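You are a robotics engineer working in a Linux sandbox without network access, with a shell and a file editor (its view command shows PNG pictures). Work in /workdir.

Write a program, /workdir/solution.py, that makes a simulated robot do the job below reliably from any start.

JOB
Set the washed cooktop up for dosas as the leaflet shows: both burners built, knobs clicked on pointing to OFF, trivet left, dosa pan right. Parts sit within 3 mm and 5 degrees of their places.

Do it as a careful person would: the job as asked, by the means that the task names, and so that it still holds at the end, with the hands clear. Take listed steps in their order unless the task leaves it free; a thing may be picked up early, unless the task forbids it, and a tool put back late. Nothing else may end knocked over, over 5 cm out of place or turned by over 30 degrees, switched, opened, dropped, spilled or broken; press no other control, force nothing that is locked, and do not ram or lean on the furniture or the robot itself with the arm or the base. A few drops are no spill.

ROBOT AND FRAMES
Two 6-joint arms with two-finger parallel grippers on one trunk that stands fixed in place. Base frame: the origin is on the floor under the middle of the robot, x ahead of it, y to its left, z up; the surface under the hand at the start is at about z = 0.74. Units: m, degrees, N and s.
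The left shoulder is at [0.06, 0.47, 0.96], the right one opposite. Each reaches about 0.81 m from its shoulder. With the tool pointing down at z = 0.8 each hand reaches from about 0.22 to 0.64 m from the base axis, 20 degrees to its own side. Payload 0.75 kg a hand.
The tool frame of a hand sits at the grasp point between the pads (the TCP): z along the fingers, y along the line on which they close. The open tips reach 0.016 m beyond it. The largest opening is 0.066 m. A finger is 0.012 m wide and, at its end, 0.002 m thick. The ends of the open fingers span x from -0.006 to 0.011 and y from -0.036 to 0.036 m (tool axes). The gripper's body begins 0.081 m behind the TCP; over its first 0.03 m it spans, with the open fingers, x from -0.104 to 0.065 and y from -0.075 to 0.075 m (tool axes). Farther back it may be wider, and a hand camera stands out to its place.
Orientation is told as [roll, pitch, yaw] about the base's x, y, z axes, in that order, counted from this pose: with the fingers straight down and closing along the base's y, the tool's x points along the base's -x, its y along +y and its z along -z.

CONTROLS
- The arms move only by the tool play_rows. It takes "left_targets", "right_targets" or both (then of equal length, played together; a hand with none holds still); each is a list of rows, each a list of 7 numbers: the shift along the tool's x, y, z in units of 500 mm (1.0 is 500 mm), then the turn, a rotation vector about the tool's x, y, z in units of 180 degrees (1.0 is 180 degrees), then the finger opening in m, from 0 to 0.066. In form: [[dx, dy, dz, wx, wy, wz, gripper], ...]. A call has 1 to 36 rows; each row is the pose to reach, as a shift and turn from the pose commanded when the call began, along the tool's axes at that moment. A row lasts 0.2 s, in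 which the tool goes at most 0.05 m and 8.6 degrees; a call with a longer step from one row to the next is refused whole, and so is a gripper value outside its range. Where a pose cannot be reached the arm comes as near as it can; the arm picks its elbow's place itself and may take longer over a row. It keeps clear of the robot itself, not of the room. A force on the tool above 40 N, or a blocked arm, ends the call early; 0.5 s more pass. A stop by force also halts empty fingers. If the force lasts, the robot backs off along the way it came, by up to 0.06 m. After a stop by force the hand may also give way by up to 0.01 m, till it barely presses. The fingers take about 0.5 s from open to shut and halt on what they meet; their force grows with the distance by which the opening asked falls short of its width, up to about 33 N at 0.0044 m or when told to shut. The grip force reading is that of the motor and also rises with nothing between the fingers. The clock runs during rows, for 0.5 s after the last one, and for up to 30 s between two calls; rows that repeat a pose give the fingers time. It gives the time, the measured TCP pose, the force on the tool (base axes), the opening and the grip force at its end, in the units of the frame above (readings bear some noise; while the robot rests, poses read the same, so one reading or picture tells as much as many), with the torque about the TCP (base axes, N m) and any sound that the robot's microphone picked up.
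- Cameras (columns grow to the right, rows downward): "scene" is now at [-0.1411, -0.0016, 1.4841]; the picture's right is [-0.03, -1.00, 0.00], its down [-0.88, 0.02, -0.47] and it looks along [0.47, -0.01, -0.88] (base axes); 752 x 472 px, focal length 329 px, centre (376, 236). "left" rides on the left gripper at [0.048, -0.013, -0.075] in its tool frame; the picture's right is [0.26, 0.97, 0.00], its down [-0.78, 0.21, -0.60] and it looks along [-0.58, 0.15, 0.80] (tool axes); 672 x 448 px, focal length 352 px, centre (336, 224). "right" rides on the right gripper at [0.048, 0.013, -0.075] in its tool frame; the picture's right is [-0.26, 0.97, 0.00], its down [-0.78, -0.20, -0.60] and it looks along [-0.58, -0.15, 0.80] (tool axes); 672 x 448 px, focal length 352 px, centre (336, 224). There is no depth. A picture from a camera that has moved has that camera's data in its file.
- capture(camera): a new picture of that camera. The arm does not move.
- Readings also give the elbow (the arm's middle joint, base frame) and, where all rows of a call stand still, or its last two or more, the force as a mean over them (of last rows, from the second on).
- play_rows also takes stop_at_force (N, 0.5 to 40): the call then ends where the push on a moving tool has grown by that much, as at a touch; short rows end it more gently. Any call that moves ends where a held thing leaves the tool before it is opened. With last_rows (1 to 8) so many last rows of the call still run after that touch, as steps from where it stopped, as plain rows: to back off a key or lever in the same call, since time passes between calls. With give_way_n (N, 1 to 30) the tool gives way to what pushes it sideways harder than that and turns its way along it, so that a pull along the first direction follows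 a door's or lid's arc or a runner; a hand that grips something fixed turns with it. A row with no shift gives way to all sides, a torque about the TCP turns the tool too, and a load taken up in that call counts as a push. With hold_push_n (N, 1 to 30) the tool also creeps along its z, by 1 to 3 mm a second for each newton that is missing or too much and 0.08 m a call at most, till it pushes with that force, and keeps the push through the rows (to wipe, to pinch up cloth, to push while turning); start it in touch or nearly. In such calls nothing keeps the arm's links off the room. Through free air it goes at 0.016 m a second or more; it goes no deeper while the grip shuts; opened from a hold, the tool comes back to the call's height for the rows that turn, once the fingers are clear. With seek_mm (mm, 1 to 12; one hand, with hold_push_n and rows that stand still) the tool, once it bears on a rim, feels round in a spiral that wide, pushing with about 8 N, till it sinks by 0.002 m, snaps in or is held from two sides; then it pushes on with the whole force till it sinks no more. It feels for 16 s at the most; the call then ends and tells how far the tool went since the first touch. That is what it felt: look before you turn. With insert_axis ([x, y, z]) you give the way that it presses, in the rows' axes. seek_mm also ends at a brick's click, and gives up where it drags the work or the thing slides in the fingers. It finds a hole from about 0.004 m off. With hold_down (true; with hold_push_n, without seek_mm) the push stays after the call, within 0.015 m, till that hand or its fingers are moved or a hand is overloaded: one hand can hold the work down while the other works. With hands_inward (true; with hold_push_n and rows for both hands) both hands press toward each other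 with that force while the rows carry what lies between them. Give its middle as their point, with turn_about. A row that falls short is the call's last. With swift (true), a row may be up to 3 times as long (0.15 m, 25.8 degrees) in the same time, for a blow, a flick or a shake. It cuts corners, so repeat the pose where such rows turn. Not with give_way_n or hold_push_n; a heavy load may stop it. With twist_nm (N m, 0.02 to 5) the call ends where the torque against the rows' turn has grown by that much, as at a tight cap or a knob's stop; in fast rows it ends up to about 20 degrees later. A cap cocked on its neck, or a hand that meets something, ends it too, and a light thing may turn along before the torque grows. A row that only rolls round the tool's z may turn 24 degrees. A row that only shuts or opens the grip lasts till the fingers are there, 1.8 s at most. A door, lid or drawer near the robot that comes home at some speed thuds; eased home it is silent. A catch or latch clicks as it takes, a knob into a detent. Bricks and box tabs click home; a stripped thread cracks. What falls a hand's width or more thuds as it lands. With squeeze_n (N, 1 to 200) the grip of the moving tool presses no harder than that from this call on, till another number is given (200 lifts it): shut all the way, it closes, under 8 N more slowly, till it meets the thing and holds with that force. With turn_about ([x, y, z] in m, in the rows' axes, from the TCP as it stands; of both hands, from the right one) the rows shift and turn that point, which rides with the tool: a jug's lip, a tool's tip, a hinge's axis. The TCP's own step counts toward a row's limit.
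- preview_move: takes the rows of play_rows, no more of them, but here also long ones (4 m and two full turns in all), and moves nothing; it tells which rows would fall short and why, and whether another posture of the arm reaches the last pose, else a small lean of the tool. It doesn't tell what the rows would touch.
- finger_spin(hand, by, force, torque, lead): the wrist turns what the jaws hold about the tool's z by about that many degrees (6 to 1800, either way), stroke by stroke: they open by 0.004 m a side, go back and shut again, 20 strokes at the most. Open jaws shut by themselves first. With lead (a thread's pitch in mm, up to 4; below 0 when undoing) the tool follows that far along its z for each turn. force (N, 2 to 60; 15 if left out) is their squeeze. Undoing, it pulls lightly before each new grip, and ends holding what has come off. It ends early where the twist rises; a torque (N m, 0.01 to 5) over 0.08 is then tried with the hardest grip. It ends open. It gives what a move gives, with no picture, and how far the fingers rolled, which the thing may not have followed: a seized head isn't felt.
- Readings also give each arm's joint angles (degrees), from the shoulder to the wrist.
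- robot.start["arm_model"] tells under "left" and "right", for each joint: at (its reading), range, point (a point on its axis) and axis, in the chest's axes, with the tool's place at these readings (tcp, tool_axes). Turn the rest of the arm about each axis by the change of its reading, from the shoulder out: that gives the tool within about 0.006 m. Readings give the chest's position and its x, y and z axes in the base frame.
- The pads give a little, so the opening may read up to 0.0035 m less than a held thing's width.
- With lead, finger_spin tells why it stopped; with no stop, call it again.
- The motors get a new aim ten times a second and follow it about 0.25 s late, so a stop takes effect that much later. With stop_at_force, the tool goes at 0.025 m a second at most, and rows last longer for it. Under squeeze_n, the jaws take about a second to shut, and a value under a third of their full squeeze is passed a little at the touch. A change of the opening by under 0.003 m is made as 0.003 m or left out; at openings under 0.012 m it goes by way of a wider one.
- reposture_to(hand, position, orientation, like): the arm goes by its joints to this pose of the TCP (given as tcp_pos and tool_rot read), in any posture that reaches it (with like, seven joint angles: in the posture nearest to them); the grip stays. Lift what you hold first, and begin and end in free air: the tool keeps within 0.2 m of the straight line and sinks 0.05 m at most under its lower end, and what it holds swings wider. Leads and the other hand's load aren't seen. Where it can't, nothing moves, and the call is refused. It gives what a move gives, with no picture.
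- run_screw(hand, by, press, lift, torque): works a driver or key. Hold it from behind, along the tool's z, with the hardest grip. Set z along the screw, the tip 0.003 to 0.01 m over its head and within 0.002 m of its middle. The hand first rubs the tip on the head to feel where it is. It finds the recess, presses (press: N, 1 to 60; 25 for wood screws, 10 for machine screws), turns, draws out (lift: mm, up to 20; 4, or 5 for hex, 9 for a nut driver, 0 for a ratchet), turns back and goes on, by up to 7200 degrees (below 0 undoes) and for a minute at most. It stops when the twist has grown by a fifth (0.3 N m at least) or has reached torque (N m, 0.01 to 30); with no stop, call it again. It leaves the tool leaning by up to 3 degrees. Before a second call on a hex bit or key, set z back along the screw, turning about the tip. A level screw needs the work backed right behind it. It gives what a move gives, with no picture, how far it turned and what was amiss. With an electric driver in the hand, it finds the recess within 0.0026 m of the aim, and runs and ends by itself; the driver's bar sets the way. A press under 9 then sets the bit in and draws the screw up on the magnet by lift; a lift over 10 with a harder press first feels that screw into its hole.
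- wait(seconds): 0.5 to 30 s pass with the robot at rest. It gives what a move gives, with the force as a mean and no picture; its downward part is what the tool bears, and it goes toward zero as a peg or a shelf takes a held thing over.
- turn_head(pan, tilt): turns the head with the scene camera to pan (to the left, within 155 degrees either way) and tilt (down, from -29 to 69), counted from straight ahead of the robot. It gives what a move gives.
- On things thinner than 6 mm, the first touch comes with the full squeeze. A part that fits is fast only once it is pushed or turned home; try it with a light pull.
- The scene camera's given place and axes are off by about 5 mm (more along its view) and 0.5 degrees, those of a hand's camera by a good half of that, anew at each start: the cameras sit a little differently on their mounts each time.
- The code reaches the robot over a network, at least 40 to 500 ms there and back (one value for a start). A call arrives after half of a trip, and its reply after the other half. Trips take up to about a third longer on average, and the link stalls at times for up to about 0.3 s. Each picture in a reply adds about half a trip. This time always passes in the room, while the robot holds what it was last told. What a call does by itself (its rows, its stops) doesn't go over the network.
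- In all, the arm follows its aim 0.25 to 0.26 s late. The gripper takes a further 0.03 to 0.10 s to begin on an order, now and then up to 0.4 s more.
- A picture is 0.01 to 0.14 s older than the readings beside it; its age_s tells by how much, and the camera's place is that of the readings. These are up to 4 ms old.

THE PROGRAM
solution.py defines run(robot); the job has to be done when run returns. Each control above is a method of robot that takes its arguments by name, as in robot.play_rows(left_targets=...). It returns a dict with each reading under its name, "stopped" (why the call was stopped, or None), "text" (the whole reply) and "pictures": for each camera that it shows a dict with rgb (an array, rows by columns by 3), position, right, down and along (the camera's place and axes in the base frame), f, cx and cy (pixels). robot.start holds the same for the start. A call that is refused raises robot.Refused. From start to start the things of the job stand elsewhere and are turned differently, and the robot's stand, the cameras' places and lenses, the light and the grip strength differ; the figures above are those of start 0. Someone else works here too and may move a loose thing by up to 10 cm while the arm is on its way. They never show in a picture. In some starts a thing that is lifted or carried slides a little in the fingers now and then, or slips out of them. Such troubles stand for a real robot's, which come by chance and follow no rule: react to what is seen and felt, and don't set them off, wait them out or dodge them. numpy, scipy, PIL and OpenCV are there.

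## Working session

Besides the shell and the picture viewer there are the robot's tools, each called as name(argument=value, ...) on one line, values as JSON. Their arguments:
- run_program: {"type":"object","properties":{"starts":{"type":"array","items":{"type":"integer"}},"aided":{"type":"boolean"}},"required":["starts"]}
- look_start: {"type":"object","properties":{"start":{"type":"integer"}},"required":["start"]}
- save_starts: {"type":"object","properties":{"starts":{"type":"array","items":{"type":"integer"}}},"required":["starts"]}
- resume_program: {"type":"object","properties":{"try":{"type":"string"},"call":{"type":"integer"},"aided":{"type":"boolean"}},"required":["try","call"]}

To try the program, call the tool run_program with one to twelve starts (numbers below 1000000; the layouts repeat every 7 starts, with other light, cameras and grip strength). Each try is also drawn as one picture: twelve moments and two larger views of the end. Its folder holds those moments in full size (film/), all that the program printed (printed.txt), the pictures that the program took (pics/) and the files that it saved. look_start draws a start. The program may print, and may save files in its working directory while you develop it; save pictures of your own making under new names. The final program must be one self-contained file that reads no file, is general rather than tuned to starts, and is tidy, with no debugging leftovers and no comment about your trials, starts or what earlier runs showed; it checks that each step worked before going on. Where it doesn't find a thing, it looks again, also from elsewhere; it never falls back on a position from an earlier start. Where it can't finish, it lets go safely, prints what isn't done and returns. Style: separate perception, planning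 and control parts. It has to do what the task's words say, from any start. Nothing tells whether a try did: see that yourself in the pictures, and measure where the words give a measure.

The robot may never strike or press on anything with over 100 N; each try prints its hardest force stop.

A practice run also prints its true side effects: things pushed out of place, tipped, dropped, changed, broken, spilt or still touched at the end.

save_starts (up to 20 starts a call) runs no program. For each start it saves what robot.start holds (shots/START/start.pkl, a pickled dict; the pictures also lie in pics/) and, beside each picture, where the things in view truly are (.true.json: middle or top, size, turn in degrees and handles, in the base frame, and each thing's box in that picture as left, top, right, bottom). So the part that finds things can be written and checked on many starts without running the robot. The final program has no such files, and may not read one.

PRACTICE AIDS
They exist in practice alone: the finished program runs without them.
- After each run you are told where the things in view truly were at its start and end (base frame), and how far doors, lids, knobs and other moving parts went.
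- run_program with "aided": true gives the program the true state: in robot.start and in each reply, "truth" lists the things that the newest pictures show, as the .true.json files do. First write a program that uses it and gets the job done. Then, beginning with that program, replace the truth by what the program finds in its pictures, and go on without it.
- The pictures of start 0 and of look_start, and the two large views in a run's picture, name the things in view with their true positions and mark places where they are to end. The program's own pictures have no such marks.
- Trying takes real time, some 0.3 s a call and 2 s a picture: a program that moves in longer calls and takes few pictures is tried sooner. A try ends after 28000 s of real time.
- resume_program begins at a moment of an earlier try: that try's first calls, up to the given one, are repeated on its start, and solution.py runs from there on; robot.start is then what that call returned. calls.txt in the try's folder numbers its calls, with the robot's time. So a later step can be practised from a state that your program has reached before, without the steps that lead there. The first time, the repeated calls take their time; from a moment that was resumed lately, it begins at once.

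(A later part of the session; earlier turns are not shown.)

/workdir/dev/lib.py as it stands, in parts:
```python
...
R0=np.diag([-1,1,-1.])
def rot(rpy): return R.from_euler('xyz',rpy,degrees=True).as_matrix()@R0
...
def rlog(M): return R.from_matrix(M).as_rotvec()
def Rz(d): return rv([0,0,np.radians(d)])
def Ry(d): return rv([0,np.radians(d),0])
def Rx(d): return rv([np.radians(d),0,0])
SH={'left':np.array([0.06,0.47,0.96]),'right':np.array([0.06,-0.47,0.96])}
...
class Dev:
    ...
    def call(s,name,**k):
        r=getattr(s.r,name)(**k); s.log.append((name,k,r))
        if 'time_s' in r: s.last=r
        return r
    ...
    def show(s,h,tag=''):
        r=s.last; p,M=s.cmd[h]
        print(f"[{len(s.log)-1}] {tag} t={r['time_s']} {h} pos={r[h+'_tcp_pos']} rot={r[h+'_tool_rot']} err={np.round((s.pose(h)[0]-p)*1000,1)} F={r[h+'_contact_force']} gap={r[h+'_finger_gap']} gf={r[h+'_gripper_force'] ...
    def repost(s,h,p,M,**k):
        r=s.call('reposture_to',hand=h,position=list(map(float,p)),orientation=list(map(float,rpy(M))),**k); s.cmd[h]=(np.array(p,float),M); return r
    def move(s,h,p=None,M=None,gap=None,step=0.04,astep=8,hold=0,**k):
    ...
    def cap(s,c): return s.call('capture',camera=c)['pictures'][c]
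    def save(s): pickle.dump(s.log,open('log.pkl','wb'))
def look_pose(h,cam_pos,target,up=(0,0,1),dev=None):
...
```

run_program(starts=[0])

```text
start 0: the program ran to its end; ended at 14 s after 13 calls; force stops 3, the hardest at 56 N; side effects: none; picture: runs/005_start0/film.png
truly, at the start (base frame, m): burner cup middle [0.351, 0.064, 0.777], turned -77.0 degrees; washed drip tray middle [0.29, 0.222, 0.747], turned -92.0 degrees; brass burner crown middle [0.352, -0.121, 0.748], turned -120.0 degrees; washed pan support middle [0.586, 0.337, 0.755], turned -59.0 degrees; burner cup middle [0.34, -0.023, 0.776], turned -108.0 degrees; washed drip tray middle [0.32, -0.55, 0.747], turned -99.0 degrees; brass burner crown middle [0.257, -0.075, 0.748], turned -92.0 degrees; washed pan support middle [0.412, 0.473, 0.755], turned -39.0 degrees; washed trivet middle [0.291, -0.299, 0.745], turned -61.0 degrees; washed dosa pan middle [0.672, -0.513, 0.753], turned 2.0 degrees; cooktop knob middle [0.249, 0.061, 0.756], turned -30.0 degrees; cooktop knob middle [0.232, -0.158, 0.756], turned -165.0 degrees
truly, at the end (base frame, m): burner cup middle [0.351, 0.064, 0.777], turned -77.0 degrees; washed drip tray middle [0.29, 0.222, 0.747], turned -92.0 degrees; brass burner crown middle [0.352, -0.121, 0.748], turned -120.0 degrees; washed pan support middle [0.586, 0.337, 0.755], turned -59.0 degrees; burner cup middle [0.34, -0.023, 0.776], turned -108.0 degrees; washed drip tray middle [0.32, -0.55, 0.747], turned -99.0 degrees; brass burner crown middle [0.257, -0.075, 0.748], turned -92.0 degrees; washed pan support middle [0.412, 0.473, 0.755], turned -39.0 degrees; washed trivet middle [0.291, -0.299, 0.745], turned -61.0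 degrees; washed dosa pan middle [0.672, -0.513, 0.753], turned 2.0 degrees; cooktop knob middle [0.249, 0.061, 0.756], turned -30.0 degrees; cooktop knob middle [0.232, -0.158, 0.756], turned -165.0 degrees; leaflet middle [0.849, -0.05, 0.993], turned -90.0 degrees
[ 0.69747195 -0.20251459  0.97806318] [-116.7106665    82.17980712   62.6700362 ] 0.5146577524051191
[4]  t=7.7 right pos=[0.6964, -0.2066, 0.9636] rot=[-110.0, 84.1, 69.4] err=[ -1.1  -4.1 -14.5] F=[-9.1, -5.3, 2.2] gap=0.0659 gf=0.2 stop=None
[31.3, 47.1, 0.0, 76.1, 47.0, -46.4, 147.8]
[ 0.7472602  -0.19128514  0.95820339] [-117.40745485   82.13553099   62.89247787] 0.5617340167745601
[6]  t=9.2 right pos=[0.7434, -0.1898, 0.9416] rot=[-106.6, 83.5, 73.7] err=[ -3.9   1.5 -16.6] F=[-12.1, -6.5, 3.7] gap=0.0659 gf=0.0 stop=None
[30.0, 58.9, 0.0, 56.4, 51.1, -39.7, 141.5]
[ 0.76949757 -0.18348527  0.95161067] [-130.86808464   80.67267057   47.94335671] 0.5890023698505731
[8]  t=10.8 right pos=[0.7594, -0.181, 0.9379] rot=[-128.1, 84.1, 51.4] err=[-10.1   2.5 -13.7] F=[-12.6, -5.1, 6.1] gap=0.0659 gf=0.2 stop=stopped (right hand): the force on the tool passed its limit at 40 N (the readings are from after the stop); the commanded pose is now the measured one
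[30.2, 65.5, 0.0, 45.1, 54.8, -38.8, 134.6]
[ 0.73374025 -0.089696    0.96864323] [-121.13931619   82.22150076   68.13139866] 0.5908100181793251
[10]  t=12.2 right pos=[0.7633, -0.1688, 0.9371] rot=[-174.4, 88.2, 7.2] err=[ 29.6 -79.1 -31.5] F=[-2.4, 0.7, 3.0] gap=0.0659 gf=0.0 stop=stopped (right hand): the force on the tool passed its limit at 56 N (the readings are from after the stop); the commanded pose is now the measured one
[30.4, 66.6, 0.0, 41.7, 57.8, -34.7, 126.6]
[ 0.71183898 -0.0326869   1.00417421] [-160.72713523   73.8338246    41.72939537] 0.5977214629645032
[12]  t=13.6 right pos=[0.7619, -0.1631, 0.9389] rot=[148.6, 87.0, -28.3] err=[  50.1 -130.4  -65.3] F=[-16.3, -8.6, 5.7] gap=0.0659 gf=0.0 stop=stopped (right hand): the force on the tool passed its limit at 52 N (the readings are from after the stop); the commanded pose is now the measured one
[30.5, 66.4, 0.0, 42.2, 54.5, -34.3, 127.8]
```

```bash
cd /workdir; ls runs/005_start0/pics; python3 -c "
import cv2,glob,numpy as np
f=sorted(glob.glob('runs/005_start0/pics/*right.png'))
a=np.hstack([cv2.imread(x) for x in f[2:4]])
cv2.imwrite('tmp/a.png',cv2.resize(a,None,fx=1.4,fy=1.4,interpolation=cv2.INTER_CUBIC))"
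```

```text
000_left.json
000_left.png
000_right.json
000_right.png
000_scene.json
000_scene.png
006_right.json
006_right.png
008_right.json
008_right.png
011_right.json
011_right.png
013_right.json
013_right.png
015_right.json
015_right.png
```

View /workdir/tmp/a.png

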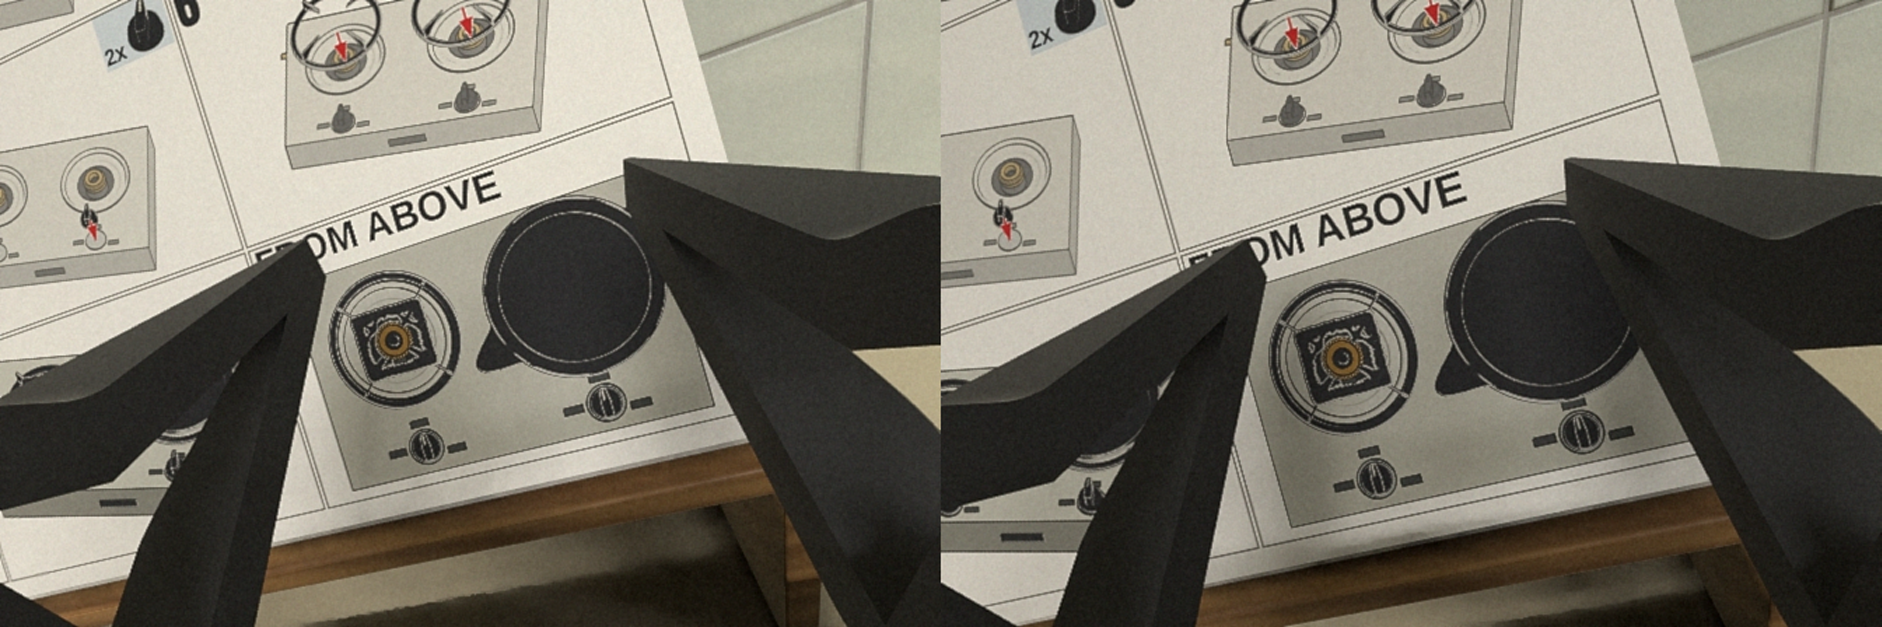

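```bash
cd /workdir; python3 -c "
import cv2,glob,numpy as np
f=sorted(glob.glob('runs/005_start0/pics/*right.png'))
a=np.vstack([np.hstack([cv2.imread(x)[90:400,200:560] for x in (f[1],f[2])]),np.hstack([cv2.imread(x)[90:400,200:560] for x in (f[4],f[5])])])
cv2.imwrite('tmp/a.png',cv2.resize(a,None,fx=2.5,fy=2.5,interpolation=cv2.INTER_CUBIC))"
```

```text
(no output)
```

View /workdir/tmp/a.png

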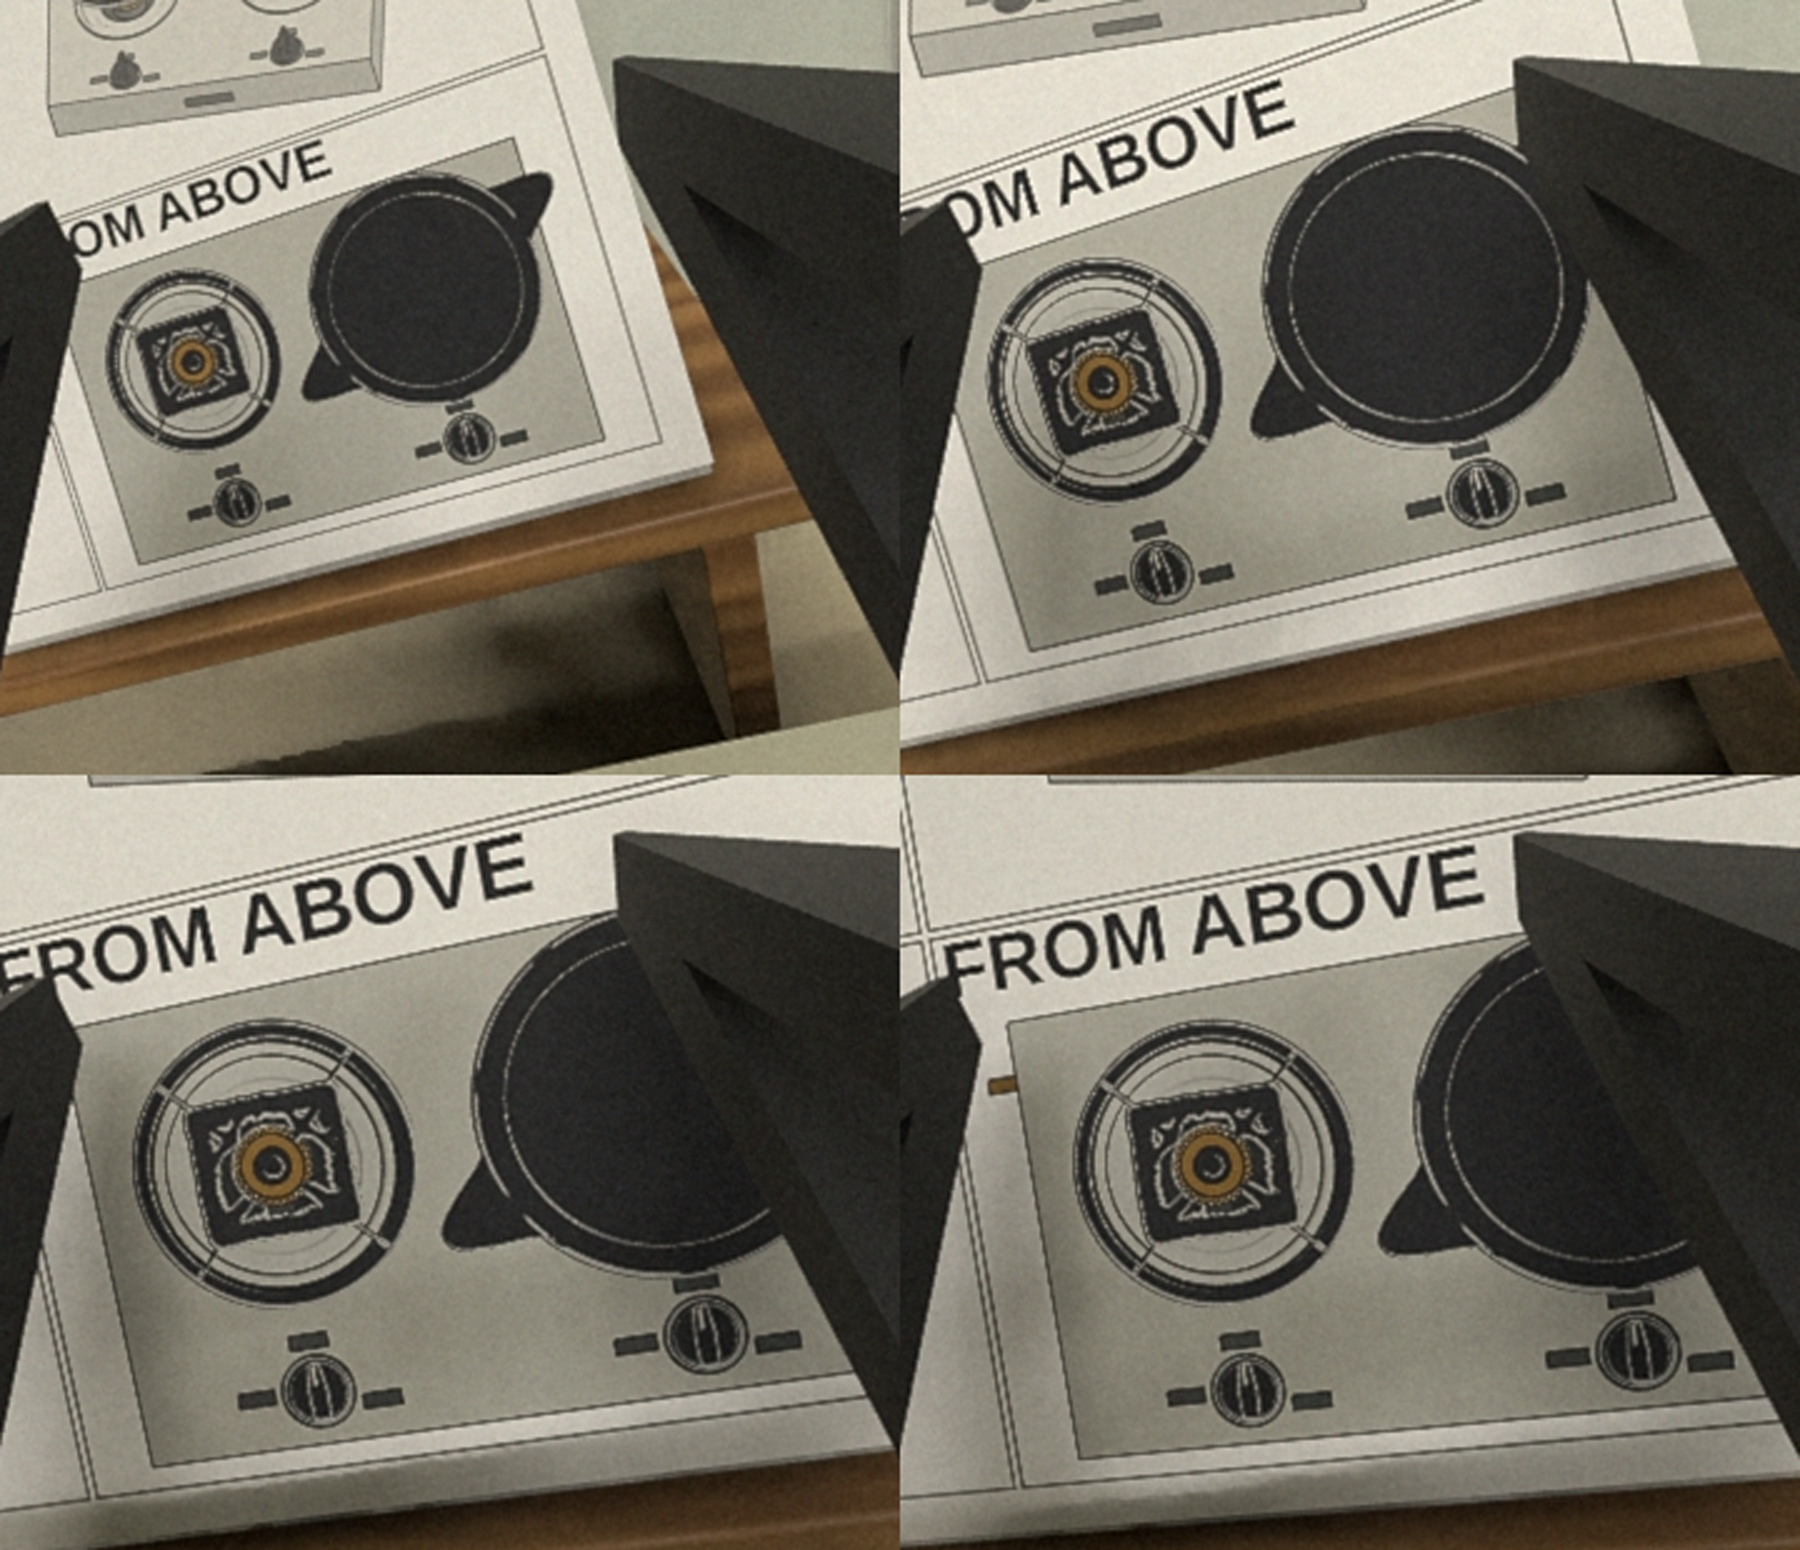

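```bash
cd /workdir; cat > tmp/rect.py <<'EOF'
import cv2,glob,numpy as np
from scipy.ndimage import map_coordinates as mc
f=sorted(glob.glob('runs/005_start0/pics/*right.png'))
def c2i(p,o=(0,0)): return np.array([(p[0]-o[0]+.5)/2.5-.5+200,(p[1]-o[1]+.5)/2.5-.5+90])
def line(g,a,b):
    d=(b-a)/np.linalg.norm(b-a); n=np.array([-d[1],d[0]]); P=[]
    for t in np.linspace(0,1,40):
        s=np.linspace(-2,2,41); q=a+(b-a)*t+s[:,None]*n
        v=mc(g,[q[:,1],q[:,0]],order=3); P.append(q[np.argmin(v)])
    vx,vy,x,y=cv2.fitLine(np.float32(P),cv2.DIST_HUBER,0.3,.01,.01).ravel()
    return np.cross([x,y,1],[x+vx,y+vy,1])
im=cv2.imread(f[1]); g=im.mean(2)
L=[line(g,c2i(a),c2i(b)) for a,b in [((145,561),(598,442)),((602,433),(548,251)),((508,139),(88,279)),((76,345),(137,556))]]
C=[np.cross(L[i-1],L[i]) for i in range(4)]; C=np.array([c[:2]/c[2] for c in C]); print(C)
K=np.array([[352.5,0,335.5],[0,352.5,223.5],[0,0,1]])
H=cv2.getPerspectiveTransform(np.float32([[0,1],[1,1],[1,0],[0,0]]),np.float32(C))
A=np.linalg.inv(K)@H; a=np.linalg.norm(A[:,1])/np.linalg.norm(A[:,0]); print('aspect',a, A[:,0]@A[:,1]/np.linalg.norm(A[:,0])/np.linalg.norm(A[:,1]))
W=1400;Hh=W*a
H2=cv2.getPerspectiveTransform(np.float32(C),np.float32([[100,100+Hh],[100+W,100+Hh],[100+W,100],[100,100]]))
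out=cv2.warpPerspective(im,H2,(1650,1050),flags=cv2.INTER_CUBIC)
out=np.uint8(255*(out/255.)**0.6)
cv2.imwrite('tmp/a.png',out)
EOF
python3 tmp/rect.py
```

```text
[[255.40667147 315.28801348]
 [441.19313721 265.29206646]
 [404.6670757  144.90847935]
 [220.9390637  206.04183032]]
aspect 0.6108687750809421 0.0005320926110313521
```

View /workdir/tmp/a.png

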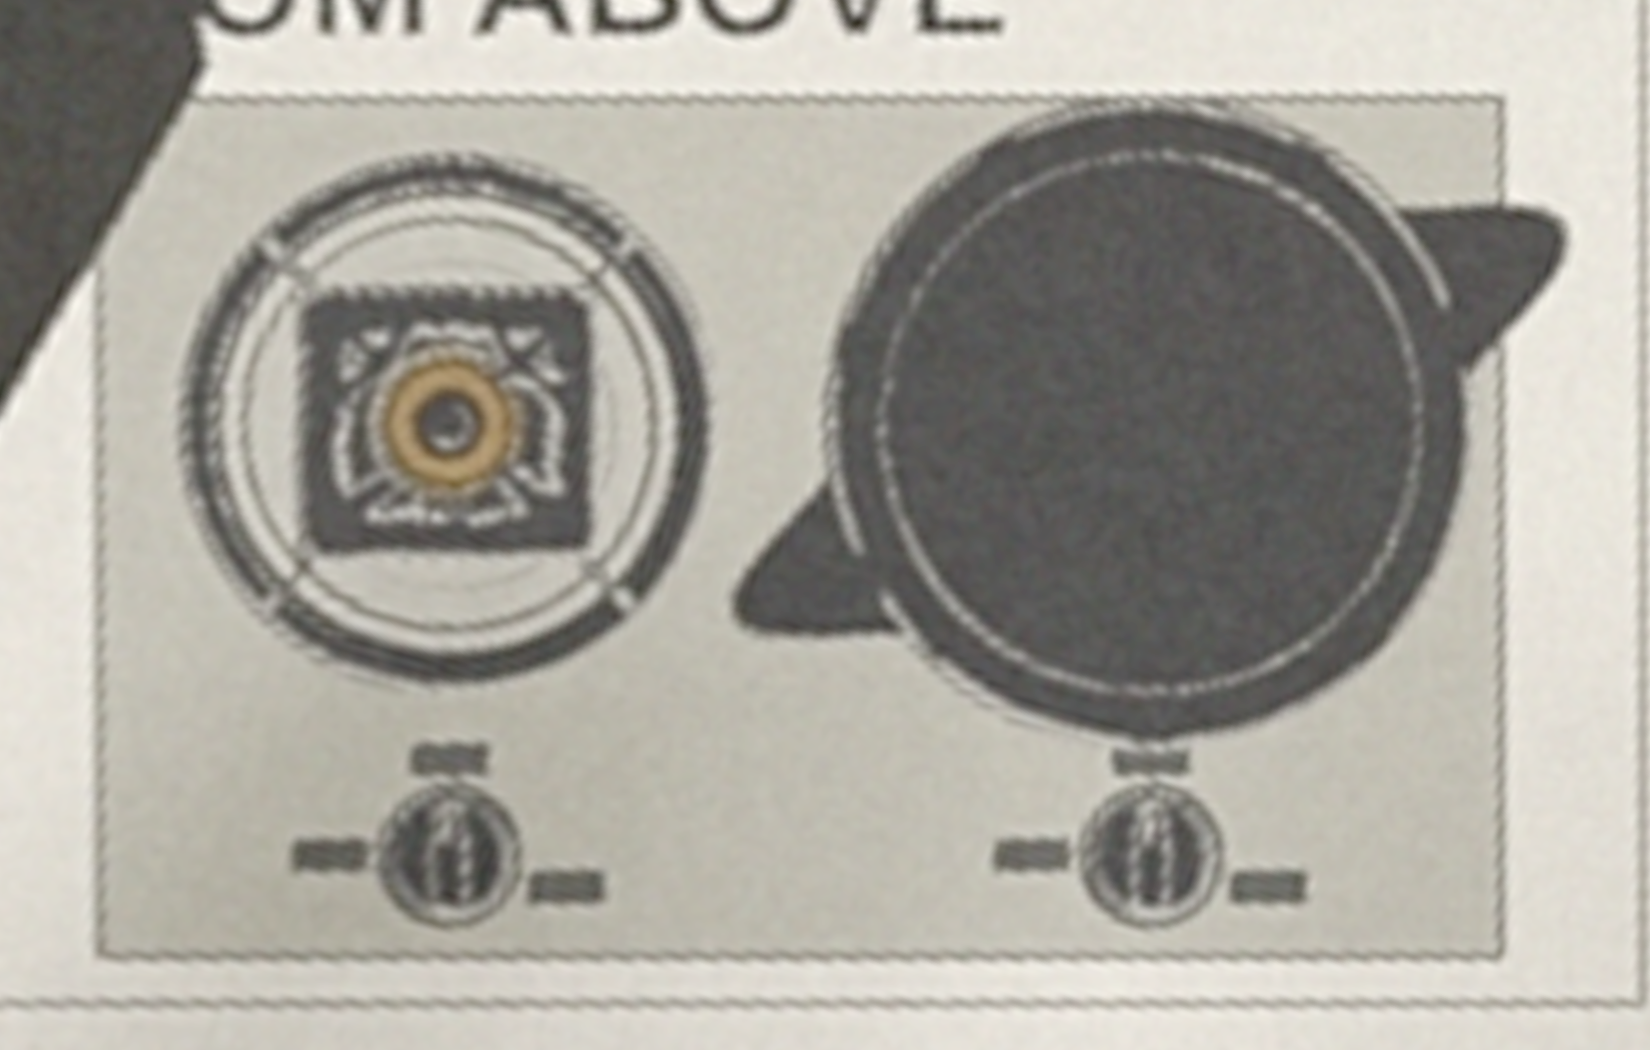

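```bash
cd /workdir; cat >> dev/lib.py <<'EOF'
L1=np.hypot(0.3,0.06); A1=np.degrees(np.arctan2(0.06,0.3)); L2=0.3; L3=0.1997
TC=np.array([[0,0,-1],[0,1,0],[1,0,0.]]).T
def fk(h,j):
    s=-1 if h=='left' else 1
    B=Rz(s*j[0]); e=SH[h]+B@Ry(j[1]+A1)@[0,0,L1]; F=B@Ry(j[1]+j[3]-90); w=e+F@[L2,0,0]
    T=F@Rx(s*j[4])@Ry(j[5])@Rx(s*j[6]); return w+T@[L3,0,0],T@TC
def ik(h,p,M,flip=False):
    s=-1 if h=='left' else 1
    w=np.asarray(p)-L3*M[:,2]-SH[h]; d=np.linalg.norm(w)
    if d>L1+L2-1e-4: return None
    az=np.degrees(np.arctan2(w[1],w[0])); el=np.degrees(np.arctan2(w[2],np.hypot(w[0],w[1])))
    a=np.degrees(np.arccos((L1*L1+d*d-L2*L2)/(2*L1*d))); b=np.degrees(np.arccos((L2*L2+d*d-L1*L1)/(2*L2*d)))
    j2=90-(el+a)-A1; fp=b-el; j4=fp+90-j2
    W=(Rz(az)@Ry(fp)).T@M@TC.T
    r5,p6,r7=R.from_matrix(W).as_euler('XYX',degrees=True)
    if flip: r5,p6,r7=(r5+360)%360-180,-p6,(r7+360)%360-180
    return np.array([s*az,j2,0,j4,s*r5,p6,s*r7])
def tool(az,tilt,spin=0):
    "fingers leaning outward by tilt toward azimuth az, then rolled by spin (seen from above, ccw)"
    return Rz(az)@Ry(-tilt)@Rz(spin)@R0
def azim(h,p): return np.degrees(np.arctan2(p[1]-SH[h][1],p[0]-SH[h][0]))
def view_pose(h,target,az,elev,dist):
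    "camera at dist from target, looking along azimuth az and down by elev; camera on the near/below side"
    a=Rz(az)@Ry(elev)@[1,0,0]
    return look_pose(h,np.asarray(target)-dist*a,target,up=Rz(az)@Ry(elev)@[0,0,1])
def lowest(p,M):
    pts=np.array([[x,y,z] for x in(-0.11,0.07) for y in(-0.075,0.075) for z in(-0.081,-0.12)]+[[0,y,0.016] for y in(-.036,.036)]+[[0.06,0,-0.06]])
    return (p+pts@M.T)[:,2].min()
EOF
python3 -c "
import sys; sys.path.insert(0,'dev')
from lib import *
for f in ['runs/004_start0/log.pkl','runs/005_start0/log.pkl']:
  for n,k,r in pickle.load(open(f,'rb')):
    if n=='reposture_to' or n=='start':
      for h in SH:
        j=r[h+'_joint angles']; p,M=fk(h,j); print(h,np.round((p-r[h+'_tcp_pos'])*1000,1),np.round(np.degrees(rlog(M@rot(r[h+'_tool_rot']).T)),2),np.round(ik(h,r[h+'_tcp_pos'],rot(r[h+'_tool_rot']))-j,1))
" | head -14
cat > solution.py <<'EOF'
import sys; sys.path.insert(0,'/workdir/dev')
from lib import *
def run(robot):
    d=Dev(robot)
    d.repost('left',[0.35,0.40,1.05],rot([0,0,0]))
    d.call('turn_head',pan=0,tilt=50)
    V={'right':[((0.34,-0.023,0.78),50,40,0.2),((0.34,-0.023,0.78),80,25,0.26),((0.352,-0.121,0.75),50,50,0.16),((0.257,-0.075,0.75),80,40,0.17),((0.232,-0.158,0.755),60,45,0.16),((0.232,-0.158,0.755),10,75,0.17),((0.291,-0.299,0.745),30,75,0.19),((0.291,-0.299,0.745),-20,45,0.19),((0.32,-0.55,0.745),0,75,0.22),((0.32,-0.55,0.745),-20,35,0.25),((0.67,-0.513,0.75),0,55,0.33),((0.56,-0.513,0.75),0,40,0.2),((0.67,-0.513,0.75),0,25,0.36),((0.6,-0.19,0.78),25,55,0.24),((0.44,-0.19,0.82),35,45,0.15),((0.44,-0.19,0.82),0,70,0.15)],
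       'left':[((0.412,0.473,0.755),0,70,0.26),((0.412,0.473,0.755),0,35,0.26),((0.586,0.337,0.755),-20,40,0.26),((0.35,0.064,0.78),-70,30,0.22),((0.249,0.061,0.755),-70,45,0.16),((0.44,0.087,0.82),-45,45,0.15),((0.6,0.085,0.78),-35,50,0.26)]}
    for h in V:
      for t,az,el,di in V[h]:
        p,M=view_pose(h,t,az,el,di); j=ik(h,p,M)
        print(t,None if j is None else np.round(j),round(lowest(p,M),3))
        if j is None: continue
        try:
            r=d.repost(h,p,M); d.show(h); d.cap(h)
            if h=='right': d.cap('scene')
        except robot.Refused as e: print(e)
      d.repost(h,[0.35,0.40*(1 if h=='left' else -1),1.05],rot([0,0,0]))
    d.save()
EOF
python3 -c "
import sys; sys.path.insert(0,'dev')
from lib import *
src=open('solution.py').read(); s=src[src.index('V={'):src.index('    for h in V')]
exec(s.strip())
for h in V:
  for t,az,el,di in V[h]:
        p,M=view_pose(h,t,az,el,di); j=ik(h,p,M)
        print(t,np.round(p,3),None if j is None else np.round(j),round(lowest(p,M),3))
"
```

```text
left [-0.1 -0.2  0. ] [ 0.01  0.09 -0.09] [-0.  -0.1  0.   0.1 -0.1 -0.1  0.1]
right [0.4 0.1 0.1] [-0.06  0.04  0.09] [ 0.  -0.1  0.   0.2  0.  -0.1  0.1]
left [-0.1  0.1  0.5] [-0.01  0.04 -0.1 ] [ 0.   0.   0.   0.1 -0.  -0.1  0.1]
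right [0.5 0.2 0.2] [0.05 0.   0.09] [ 0.1 -0.1  0.   0.1 -0.  -0.   0.1]
left [ 0.7 -0.4  0.1] [-0.02 -0.06 -0.1 ] [-0.  -0.1  0.   0.1 -0.   0.   0.1]
right [ 0.1  0.2 -0.5] [-0.03  0.13  0.03] [ 0.  -0.2  0.   0.3 -0.1 -0.2  0.1]
left [-0.1 -0.2  0. ] [ 0.01  0.09 -0.09] [-0.  -0.1  0.   0.1 -0.1 -0.1  0.1]
right [0.4 0.1 0.1] [-0.06  0.04  0.09] [ 0.  -0.1  0.   0.2  0.  -0.1  0.1]
left [-0.1  0.1  0.5] [-0.01  0.04 -0.1 ] [ 0.   0.   0.   0.1 -0.  -0.1  0.1]
right [0.5 0.2 0.2] [0.05 0.   0.09] [ 0.1 -0.1  0.   0.1 -0.  -0.   0.1]
left [ 0.5 -0.3 -0.4] [ 0.01  0.04 -0.1 ] [-0.  -0.1  0.   0.1 -0.   0.   0.1]
right [0.5 0.4 0.5] [-0.02 -0.13  0.09] [-0.000e+00 -1.000e-01  0.000e+00  1.000e-01  1.804e+02  1.350e+01
 -1.803e+02]
left [0.6 0.1 0.3] [-0.02 -0.06 -0.  ] [ 0.1 -0.1  0.   0.1 -0.   0.   0.1]
(0.34, -0.023, 0.78) [ 0.284 -0.09   0.848] [ 61.  19.   0. 108.  -4.  40.  -2.] 0.83
(0.34, -0.023, 0.78) [ 0.313 -0.177  0.848] [ 40.   9.   0. 128.  44.  26. -92.] 0.83
(0.352, -0.121, 0.75) [ 0.321 -0.158  0.801] [ 50.  24.   0. 109.  -0.  43. -15.] 0.785
(0.257, -0.075, 0.75) [ 0.246 -0.138  0.798] [ 58.  18.   0. 123.  11.  27. -46.] 0.781
(0.232, -0.158, 0.755) [ 0.206 -0.204  0.802] [ 61.   9.   0. 137.  -0.  26. -13.] 0.785
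(0.232, -0.158, 0.755) [ 0.208 -0.162  0.831] [ 56.  21.   0. 110.  17.  65.  21.] 0.813
(0.291, -0.299, 0.745) [ 0.265 -0.314  0.841] [ 36.  12.   0. 124.   2.  66. -11.] 0.823
(0.291, -0.299, 0.745) [ 0.222 -0.274  0.813] [ 57.   3.   0. 142. -15.  34.  74.] 0.796
(0.32, -0.55, 0.745) [ 0.282 -0.55   0.87 ] [-15.   4.   0. 127.  -6.  69. -27.] 0.852
(0.32, -0.55, 0.745) [ 0.194 -0.504  0.834] [-10. -38.   0. 173.  -7.  28.   1.] 0.815
(0.67, -0.513, 0.75) [ 0.529 -0.513  0.944] [ -5.  25.   0.  76.  -0.  80. -20.] 0.928
(0.56, -0.513, 0.75) [ 0.473 -0.513  0.818] [ -7.  19.   0. 115.   3.  32. -24.] 0.8
(0.67, -0.513, 0.75) [ 0.423 -0.513  0.86 ] [ -9.   2.   0. 136.  17.  15. -39.] 0.842
(0.6, -0.19, 0.78) [ 0.519 -0.228  0.901] [ 28.  38.   0.  64.   0.  80. -12.] 0.884
(0.44, -0.19, 0.82) [ 0.403 -0.216  0.86 ] [ 37.  18.   0. 106.  -0.  47. -13.] 0.843
(0.44, -0.19, 0.82) [ 0.416 -0.19   0.875] [34. 34.  0. 77.  9. 83. 17.] 0.857
(0.412, 0.473, 0.755) [0.35  0.473 0.914] [ -0.   5.   0. 115.  -0.  77. -15.] 0.896
(0.412, 0.473, 0.755) [0.27  0.473 0.849] [ -1. -22.   0. 159.   1.  24. -17.] 0.831
(0.586, 0.337, 0.755) [0.461 0.382 0.861] [ 11.  13.   0. 114.   3.  39. -26.] 0.844
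(0.35, 0.064, 0.78) [0.311 0.172 0.842] [ 45.  10.   0. 127.  25.  23. -61.] 0.823
(0.249, 0.061, 0.755) [0.231 0.11  0.802] [ 64.  21.   0. 116.   2.  35. -22.] 0.785
(0.44, 0.087, 0.82) [0.408 0.119 0.86 ] [ 45.  29.   0.  88.  -0.  55. -15.] 0.843
(0.6, 0.085, 0.78) [0.508 0.15  0.908] [ 36.  41.   0.  57.  -0.  79. -14.] 0.891
```

```bash
cd /workdir; cat > solution.py <<'EOF'
import sys; sys.path.insert(0,'/workdir/dev')
from lib import *
def run(robot):
    d=Dev(robot)
    d.repost('left',[0.35,0.40,1.05],rot([0,0,0]))
    d.call('turn_head',pan=0,tilt=50)
    V={'right':[((0.34,-0.023,0.78),60,40,0.2),((0.34,-0.023,0.78),85,28,0.26),((0.352,-0.121,0.75),60,50,0.17),((0.257,-0.075,0.75),95,40,0.19),((0.232,-0.158,0.755),100,45,0.18),((0.232,-0.158,0.755),90,75,0.17),((0.291,-0.299,0.745),30,75,0.2),((0.291,-0.299,0.745),80,45,0.19),((0.32,-0.55,0.745),0,75,0.22),((0.32,-0.55,0.745),-80,40,0.25),((0.67,-0.513,0.75),0,55,0.33),((0.56,-0.513,0.75),0,40,0.2),((0.67,-0.513,0.75),0,25,0.36),((0.6,-0.19,0.78),25,55,0.24),((0.44,-0.19,0.82),35,45,0.16),((0.44,-0.19,0.82),0,70,0.15)],
       'left':[((0.412,0.473,0.755),0,70,0.26),((0.412,0.473,0.755),30,45,0.26),((0.586,0.337,0.755),-20,40,0.26),((0.35,0.064,0.78),-80,30,0.22),((0.249,0.061,0.755),-100,45,0.18),((0.44,0.087,0.82),-45,45,0.16),((0.6,0.085,0.78),-35,50,0.26)]}
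    for h in V:
      for t,az,el,di in V[h]:
        p,M=view_pose(h,t,az,el,di); j=ik(h,p,M)
        print(t,None if j is None else np.round(j),round(lowest(p,M),3))
        if j is None: continue
        try:
            r=d.repost(h,[p[0],p[1],max(p[2],0.93)],M,like=list(map(float,j)))
            d.move(h,p+[0,0,0.008],hold=1); d.show(h); d.cap(h)
            d.move(h,[p[0],p[1],max(p[2],0.93)])
        except robot.Refused as e: print(e)
      d.repost(h,[0.35,0.40*(1 if h=='left' else -1),1.05],rot([0,0,0]))
    d.cap('scene')
    d.save()
EOF
```

```text
(no output)
```

run_program(starts=[0])

```text
start 0: the program ran to its end; ended at 104 s after 97 calls; force stops 0; side effects: none; picture: runs/006_start0/film.png
truly, at the start (base frame, m): burner cup middle [0.351, 0.064, 0.777], turned -77.0 degrees; washed drip tray middle [0.29, 0.222, 0.747], turned -92.0 degrees; brass burner crown middle [0.352, -0.121, 0.748], turned -120.0 degrees; washed pan support middle [0.586, 0.337, 0.755], turned -59.0 degrees; burner cup middle [0.34, -0.023, 0.776], turned -108.0 degrees; washed drip tray middle [0.32, -0.55, 0.747], turned -99.0 degrees; brass burner crown middle [0.257, -0.075, 0.748], turned -92.0 degrees; washed pan support middle [0.412, 0.473, 0.755], turned -39.0 degrees; washed trivet middle [0.291, -0.299, 0.745], turned -61.0 degrees; washed dosa pan middle [0.672, -0.513, 0.753], turned 2.0 degrees; cooktop knob middle [0.249, 0.061, 0.756], turned -30.0 degrees; cooktop knob middle [0.232, -0.158, 0.756], turned -165.0 degrees
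truly, at the end (base frame, m): burner cup middle [0.351, 0.064, 0.777], turned -77.0 degrees; washed drip tray middle [0.29, 0.222, 0.747], turned -92.0 degrees; brass burner crown middle [0.352, -0.121, 0.748], turned -120.0 degrees; washed pan support middle [0.586, 0.337, 0.755], turned -59.0 degrees; burner cup middle [0.34, -0.023, 0.776], turned -108.0 degrees; washed drip tray middle [0.32, -0.55, 0.747], turned -99.0 degrees; brass burner crown middle [0.257, -0.075, 0.748], turned -92.0 degrees; washed pan support middle [0.412, 0.473, 0.755], turned -39.0 degrees; washed trivet middle [0.291, -0.299, 0.745], turned -61.0 degrees; washed dosa pan middle [0.672, -0.513, 0.753], turned 2.0 degrees; cooktop knob middle [0.249, 0.061, 0.756], turned -30.0 degrees; cooktop knob middle [0.232, -0.158, 0.756], turned -165.0 degrees
 3.2, 14.8] err=[ -4.1   1.7 -11.2] F=[-7.5, 1.2, -1.9] gap=0.0659 gf=0.0 stop=None
(0.56, -0.513, 0.75) [ -7.  19.   0. 115.   3.  32. -24.] 0.8
[48]  t=54.0 right pos=[0.4711, -0.5116, 0.8237] rot=[-3.3, -12.4, 15.3] err=[-1.8  1.3 -2. ] F=[0.2, 0.1, 1.8] gap=0.0659 gf=0.0 stop=None
(0.67, -0.513, 0.75) [ -9.   2.   0. 136.  17.  15. -39.] 0.842
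[52]  t=58.0 right pos=[0.4216, -0.5107, 0.8663] rot=[-7.8, -26.9, 16.8] err=[-1.7  2.2 -2.2] F=[0.9, 0.3, 4.2] gap=0.0659 gf=0.0 stop=None
(0.6, -0.19, 0.78) [ 28.  38.   0.  64.   0.  80. -12.] 0.884
[56]  t=62.6 right pos=[0.5177, -0.2298, 0.9038] rot=[0.7, 2.1, 39.8] err=[-1.1 -2.  -4.9] F=[0.2, 0.4, 2.8] gap=0.0659 gf=0.0 stop=None
(0.44, -0.19, 0.82) [ 37.  16.   0. 108.  -0.  48. -13.] 0.85
[60]  t=66.7 right pos=[0.3974, -0.2227, 0.8723] rot=[-2.0, -7.7, 49.6] err=[ 0.5 -2.6 -2.5] F=[1.8, 0.0, 3.3] gap=0.0659 gf=0.1 stop=None
(0.44, -0.19, 0.82) [34. 34.  0. 77.  9. 83. 17.] 0.857
[64]  t=70.7 right pos=[0.4122, -0.1897, 0.8803] rot=[3.9, 16.4, 15.4] err=[-3.3  0.2 -2.9] F=[-0.4, 1.2, 4.0] gap=0.0659 gf=0.1 stop=None
(0.412, 0.473, 0.755) [ -0.   5.   0. 115.  -0.  77. -15.] 0.896
[69]  t=76.0 left pos=[0.3494, 0.472, 0.9204] rot=[-4.4, 16.1, -15.2] err=[-0.5 -0.9 -1.2] F=[2.0, -2.0, 3.5] gap=0.0659 gf=0.1 stop=None
(0.412, 0.473, 0.755) [ 18. -10.   0. 141.  -9.  44.  40.] 0.855
[73]  t=79.9 left pos=[0.3039, 0.4106, 0.8804] rot=[2.1, -7.8, 15.1] err=[-1.3 -0.7 -0.1] F=[1.9, 0.6, 3.6] gap=0.0659 gf=0.1 stop=None
(0.586, 0.337, 0.755) [ 11.  13.   0. 114.   3.  39. -26.] 0.844
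[77]  t=84.4 left pos=[0.4586, 0.3814, 0.8671] rot=[3.2, -12.6, -35.2] err=[-2.3 -1.1 -2.2] F=[1.5, -0.2, 2.7] gap=0.0659 gf=0.0 stop=None
(0.35, 0.064, 0.78) [ 40.  13.   0. 123.  31.  30. -80.] 0.823
[81]  t=88.6 left pos=[0.3287, 0.1791, 0.8472] rot=[5.9, -22.5, -96.1] err=[-1.3  2.  -2.4] F=[-0.2, -2.2, 4.1] gap=0.0659 gf=0.1 stop=None
(0.249, 0.061, 0.755) [ 57.  20.   0. 114.   9.  40. -65.] 0.799
[85]  t=92.7 left pos=[0.2605, 0.128, 0.8211] rot=[1.8, -7.9, -114.5] err=[-0.   1.2 -2.8] F=[1.1, -2.1, 3.2] gap=0.0659 gf=0.2 stop=None
(0.44, 0.087, 0.82) [ 45.  27.   0.  90.  -0.  55. -15.] 0.85
[89]  t=97.0 left pos=[0.4018, 0.1244, 0.8721] rot=[2.0, -7.5, -60.3] err=[-1.   0.2 -2.7] F=[1.4, -0.8, 3.6] gap=0.0659 gf=0.0 stop=None
(0.6, 0.085, 0.78) [ 36.  41.   0.  57.  -0.  79. -14.] 0.891
[93]  t=100.8 left pos=[0.5069, 0.1508, 0.9112] rot=[0.8, -2.8, -50.1] err=[-0.8  1.3 -4.6] F=[2.1, -1.2, 3.0] gap=0.0659 gf=0.1 stop=None
```

```bash
cd /workdir; cat > dev/mont.py <<'EOF'
import cv2,numpy as np
def mont(ims,cols,scale=1,path='/workdir/tmp/a.png',labels=None,gamma=1):
    out=[]
    for i,a in enumerate(ims):
        a=cv2.resize(np.ascontiguousarray(a),None,fx=scale,fy=scale,interpolation=cv2.INTER_CUBIC if scale>=1 else cv2.INTER_AREA)
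        if a.ndim==2: a=np.dstack([a]*3)
        if gamma!=1: a=np.uint8(255*(a/255.)**gamma)
        a=np.ascontiguousarray(a)
        if labels is not None: cv2.putText(a,str(labels[i]),(4,16),0,0.55,(255,0,255),2)
        out.append(a)
    H=max(a.shape[0] for a in out);W=max(a.shape[1] for a in out)
    out=[np.pad(a,((0,H-a.shape[0]),(0,W-a.shape[1]),(0,0))) for a in out]
    while len(out)%cols: out.append(np.zeros_like(out[0]))
    cv2.imwrite(path,np.vstack([np.hstack(out[i:i+cols]) for i in range(0,len(out),cols)])[:,:,::-1])
EOF
python3 -c "
import sys; sys.path.insert(0,'dev')
from lib import *; from mont import *
L=pickle.load(open('runs/006_start0/log.pkl','rb'))
P=[(i,r['pictures'][k['camera']]['rgb'][::-1,::-1]) for i,(n,k,r) in enumerate(L) if n=='capture']
mont([p[100:400,130:540] for i,p in P[:8]],4,1.2,labels=[i for i,p in P[:8]],gamma=0.7)
mont([p for i,p in P[8:17]],3,0.9,'tmp/b.png',labels=[i for i,p in P[8:17]],gamma=0.7)
mont([p for i,p in P[17:23]],3,0.9,'tmp/c.png',labels=[i for i,p in P[17:23]],gamma=0.7)
"
```

```text
(no output)
```

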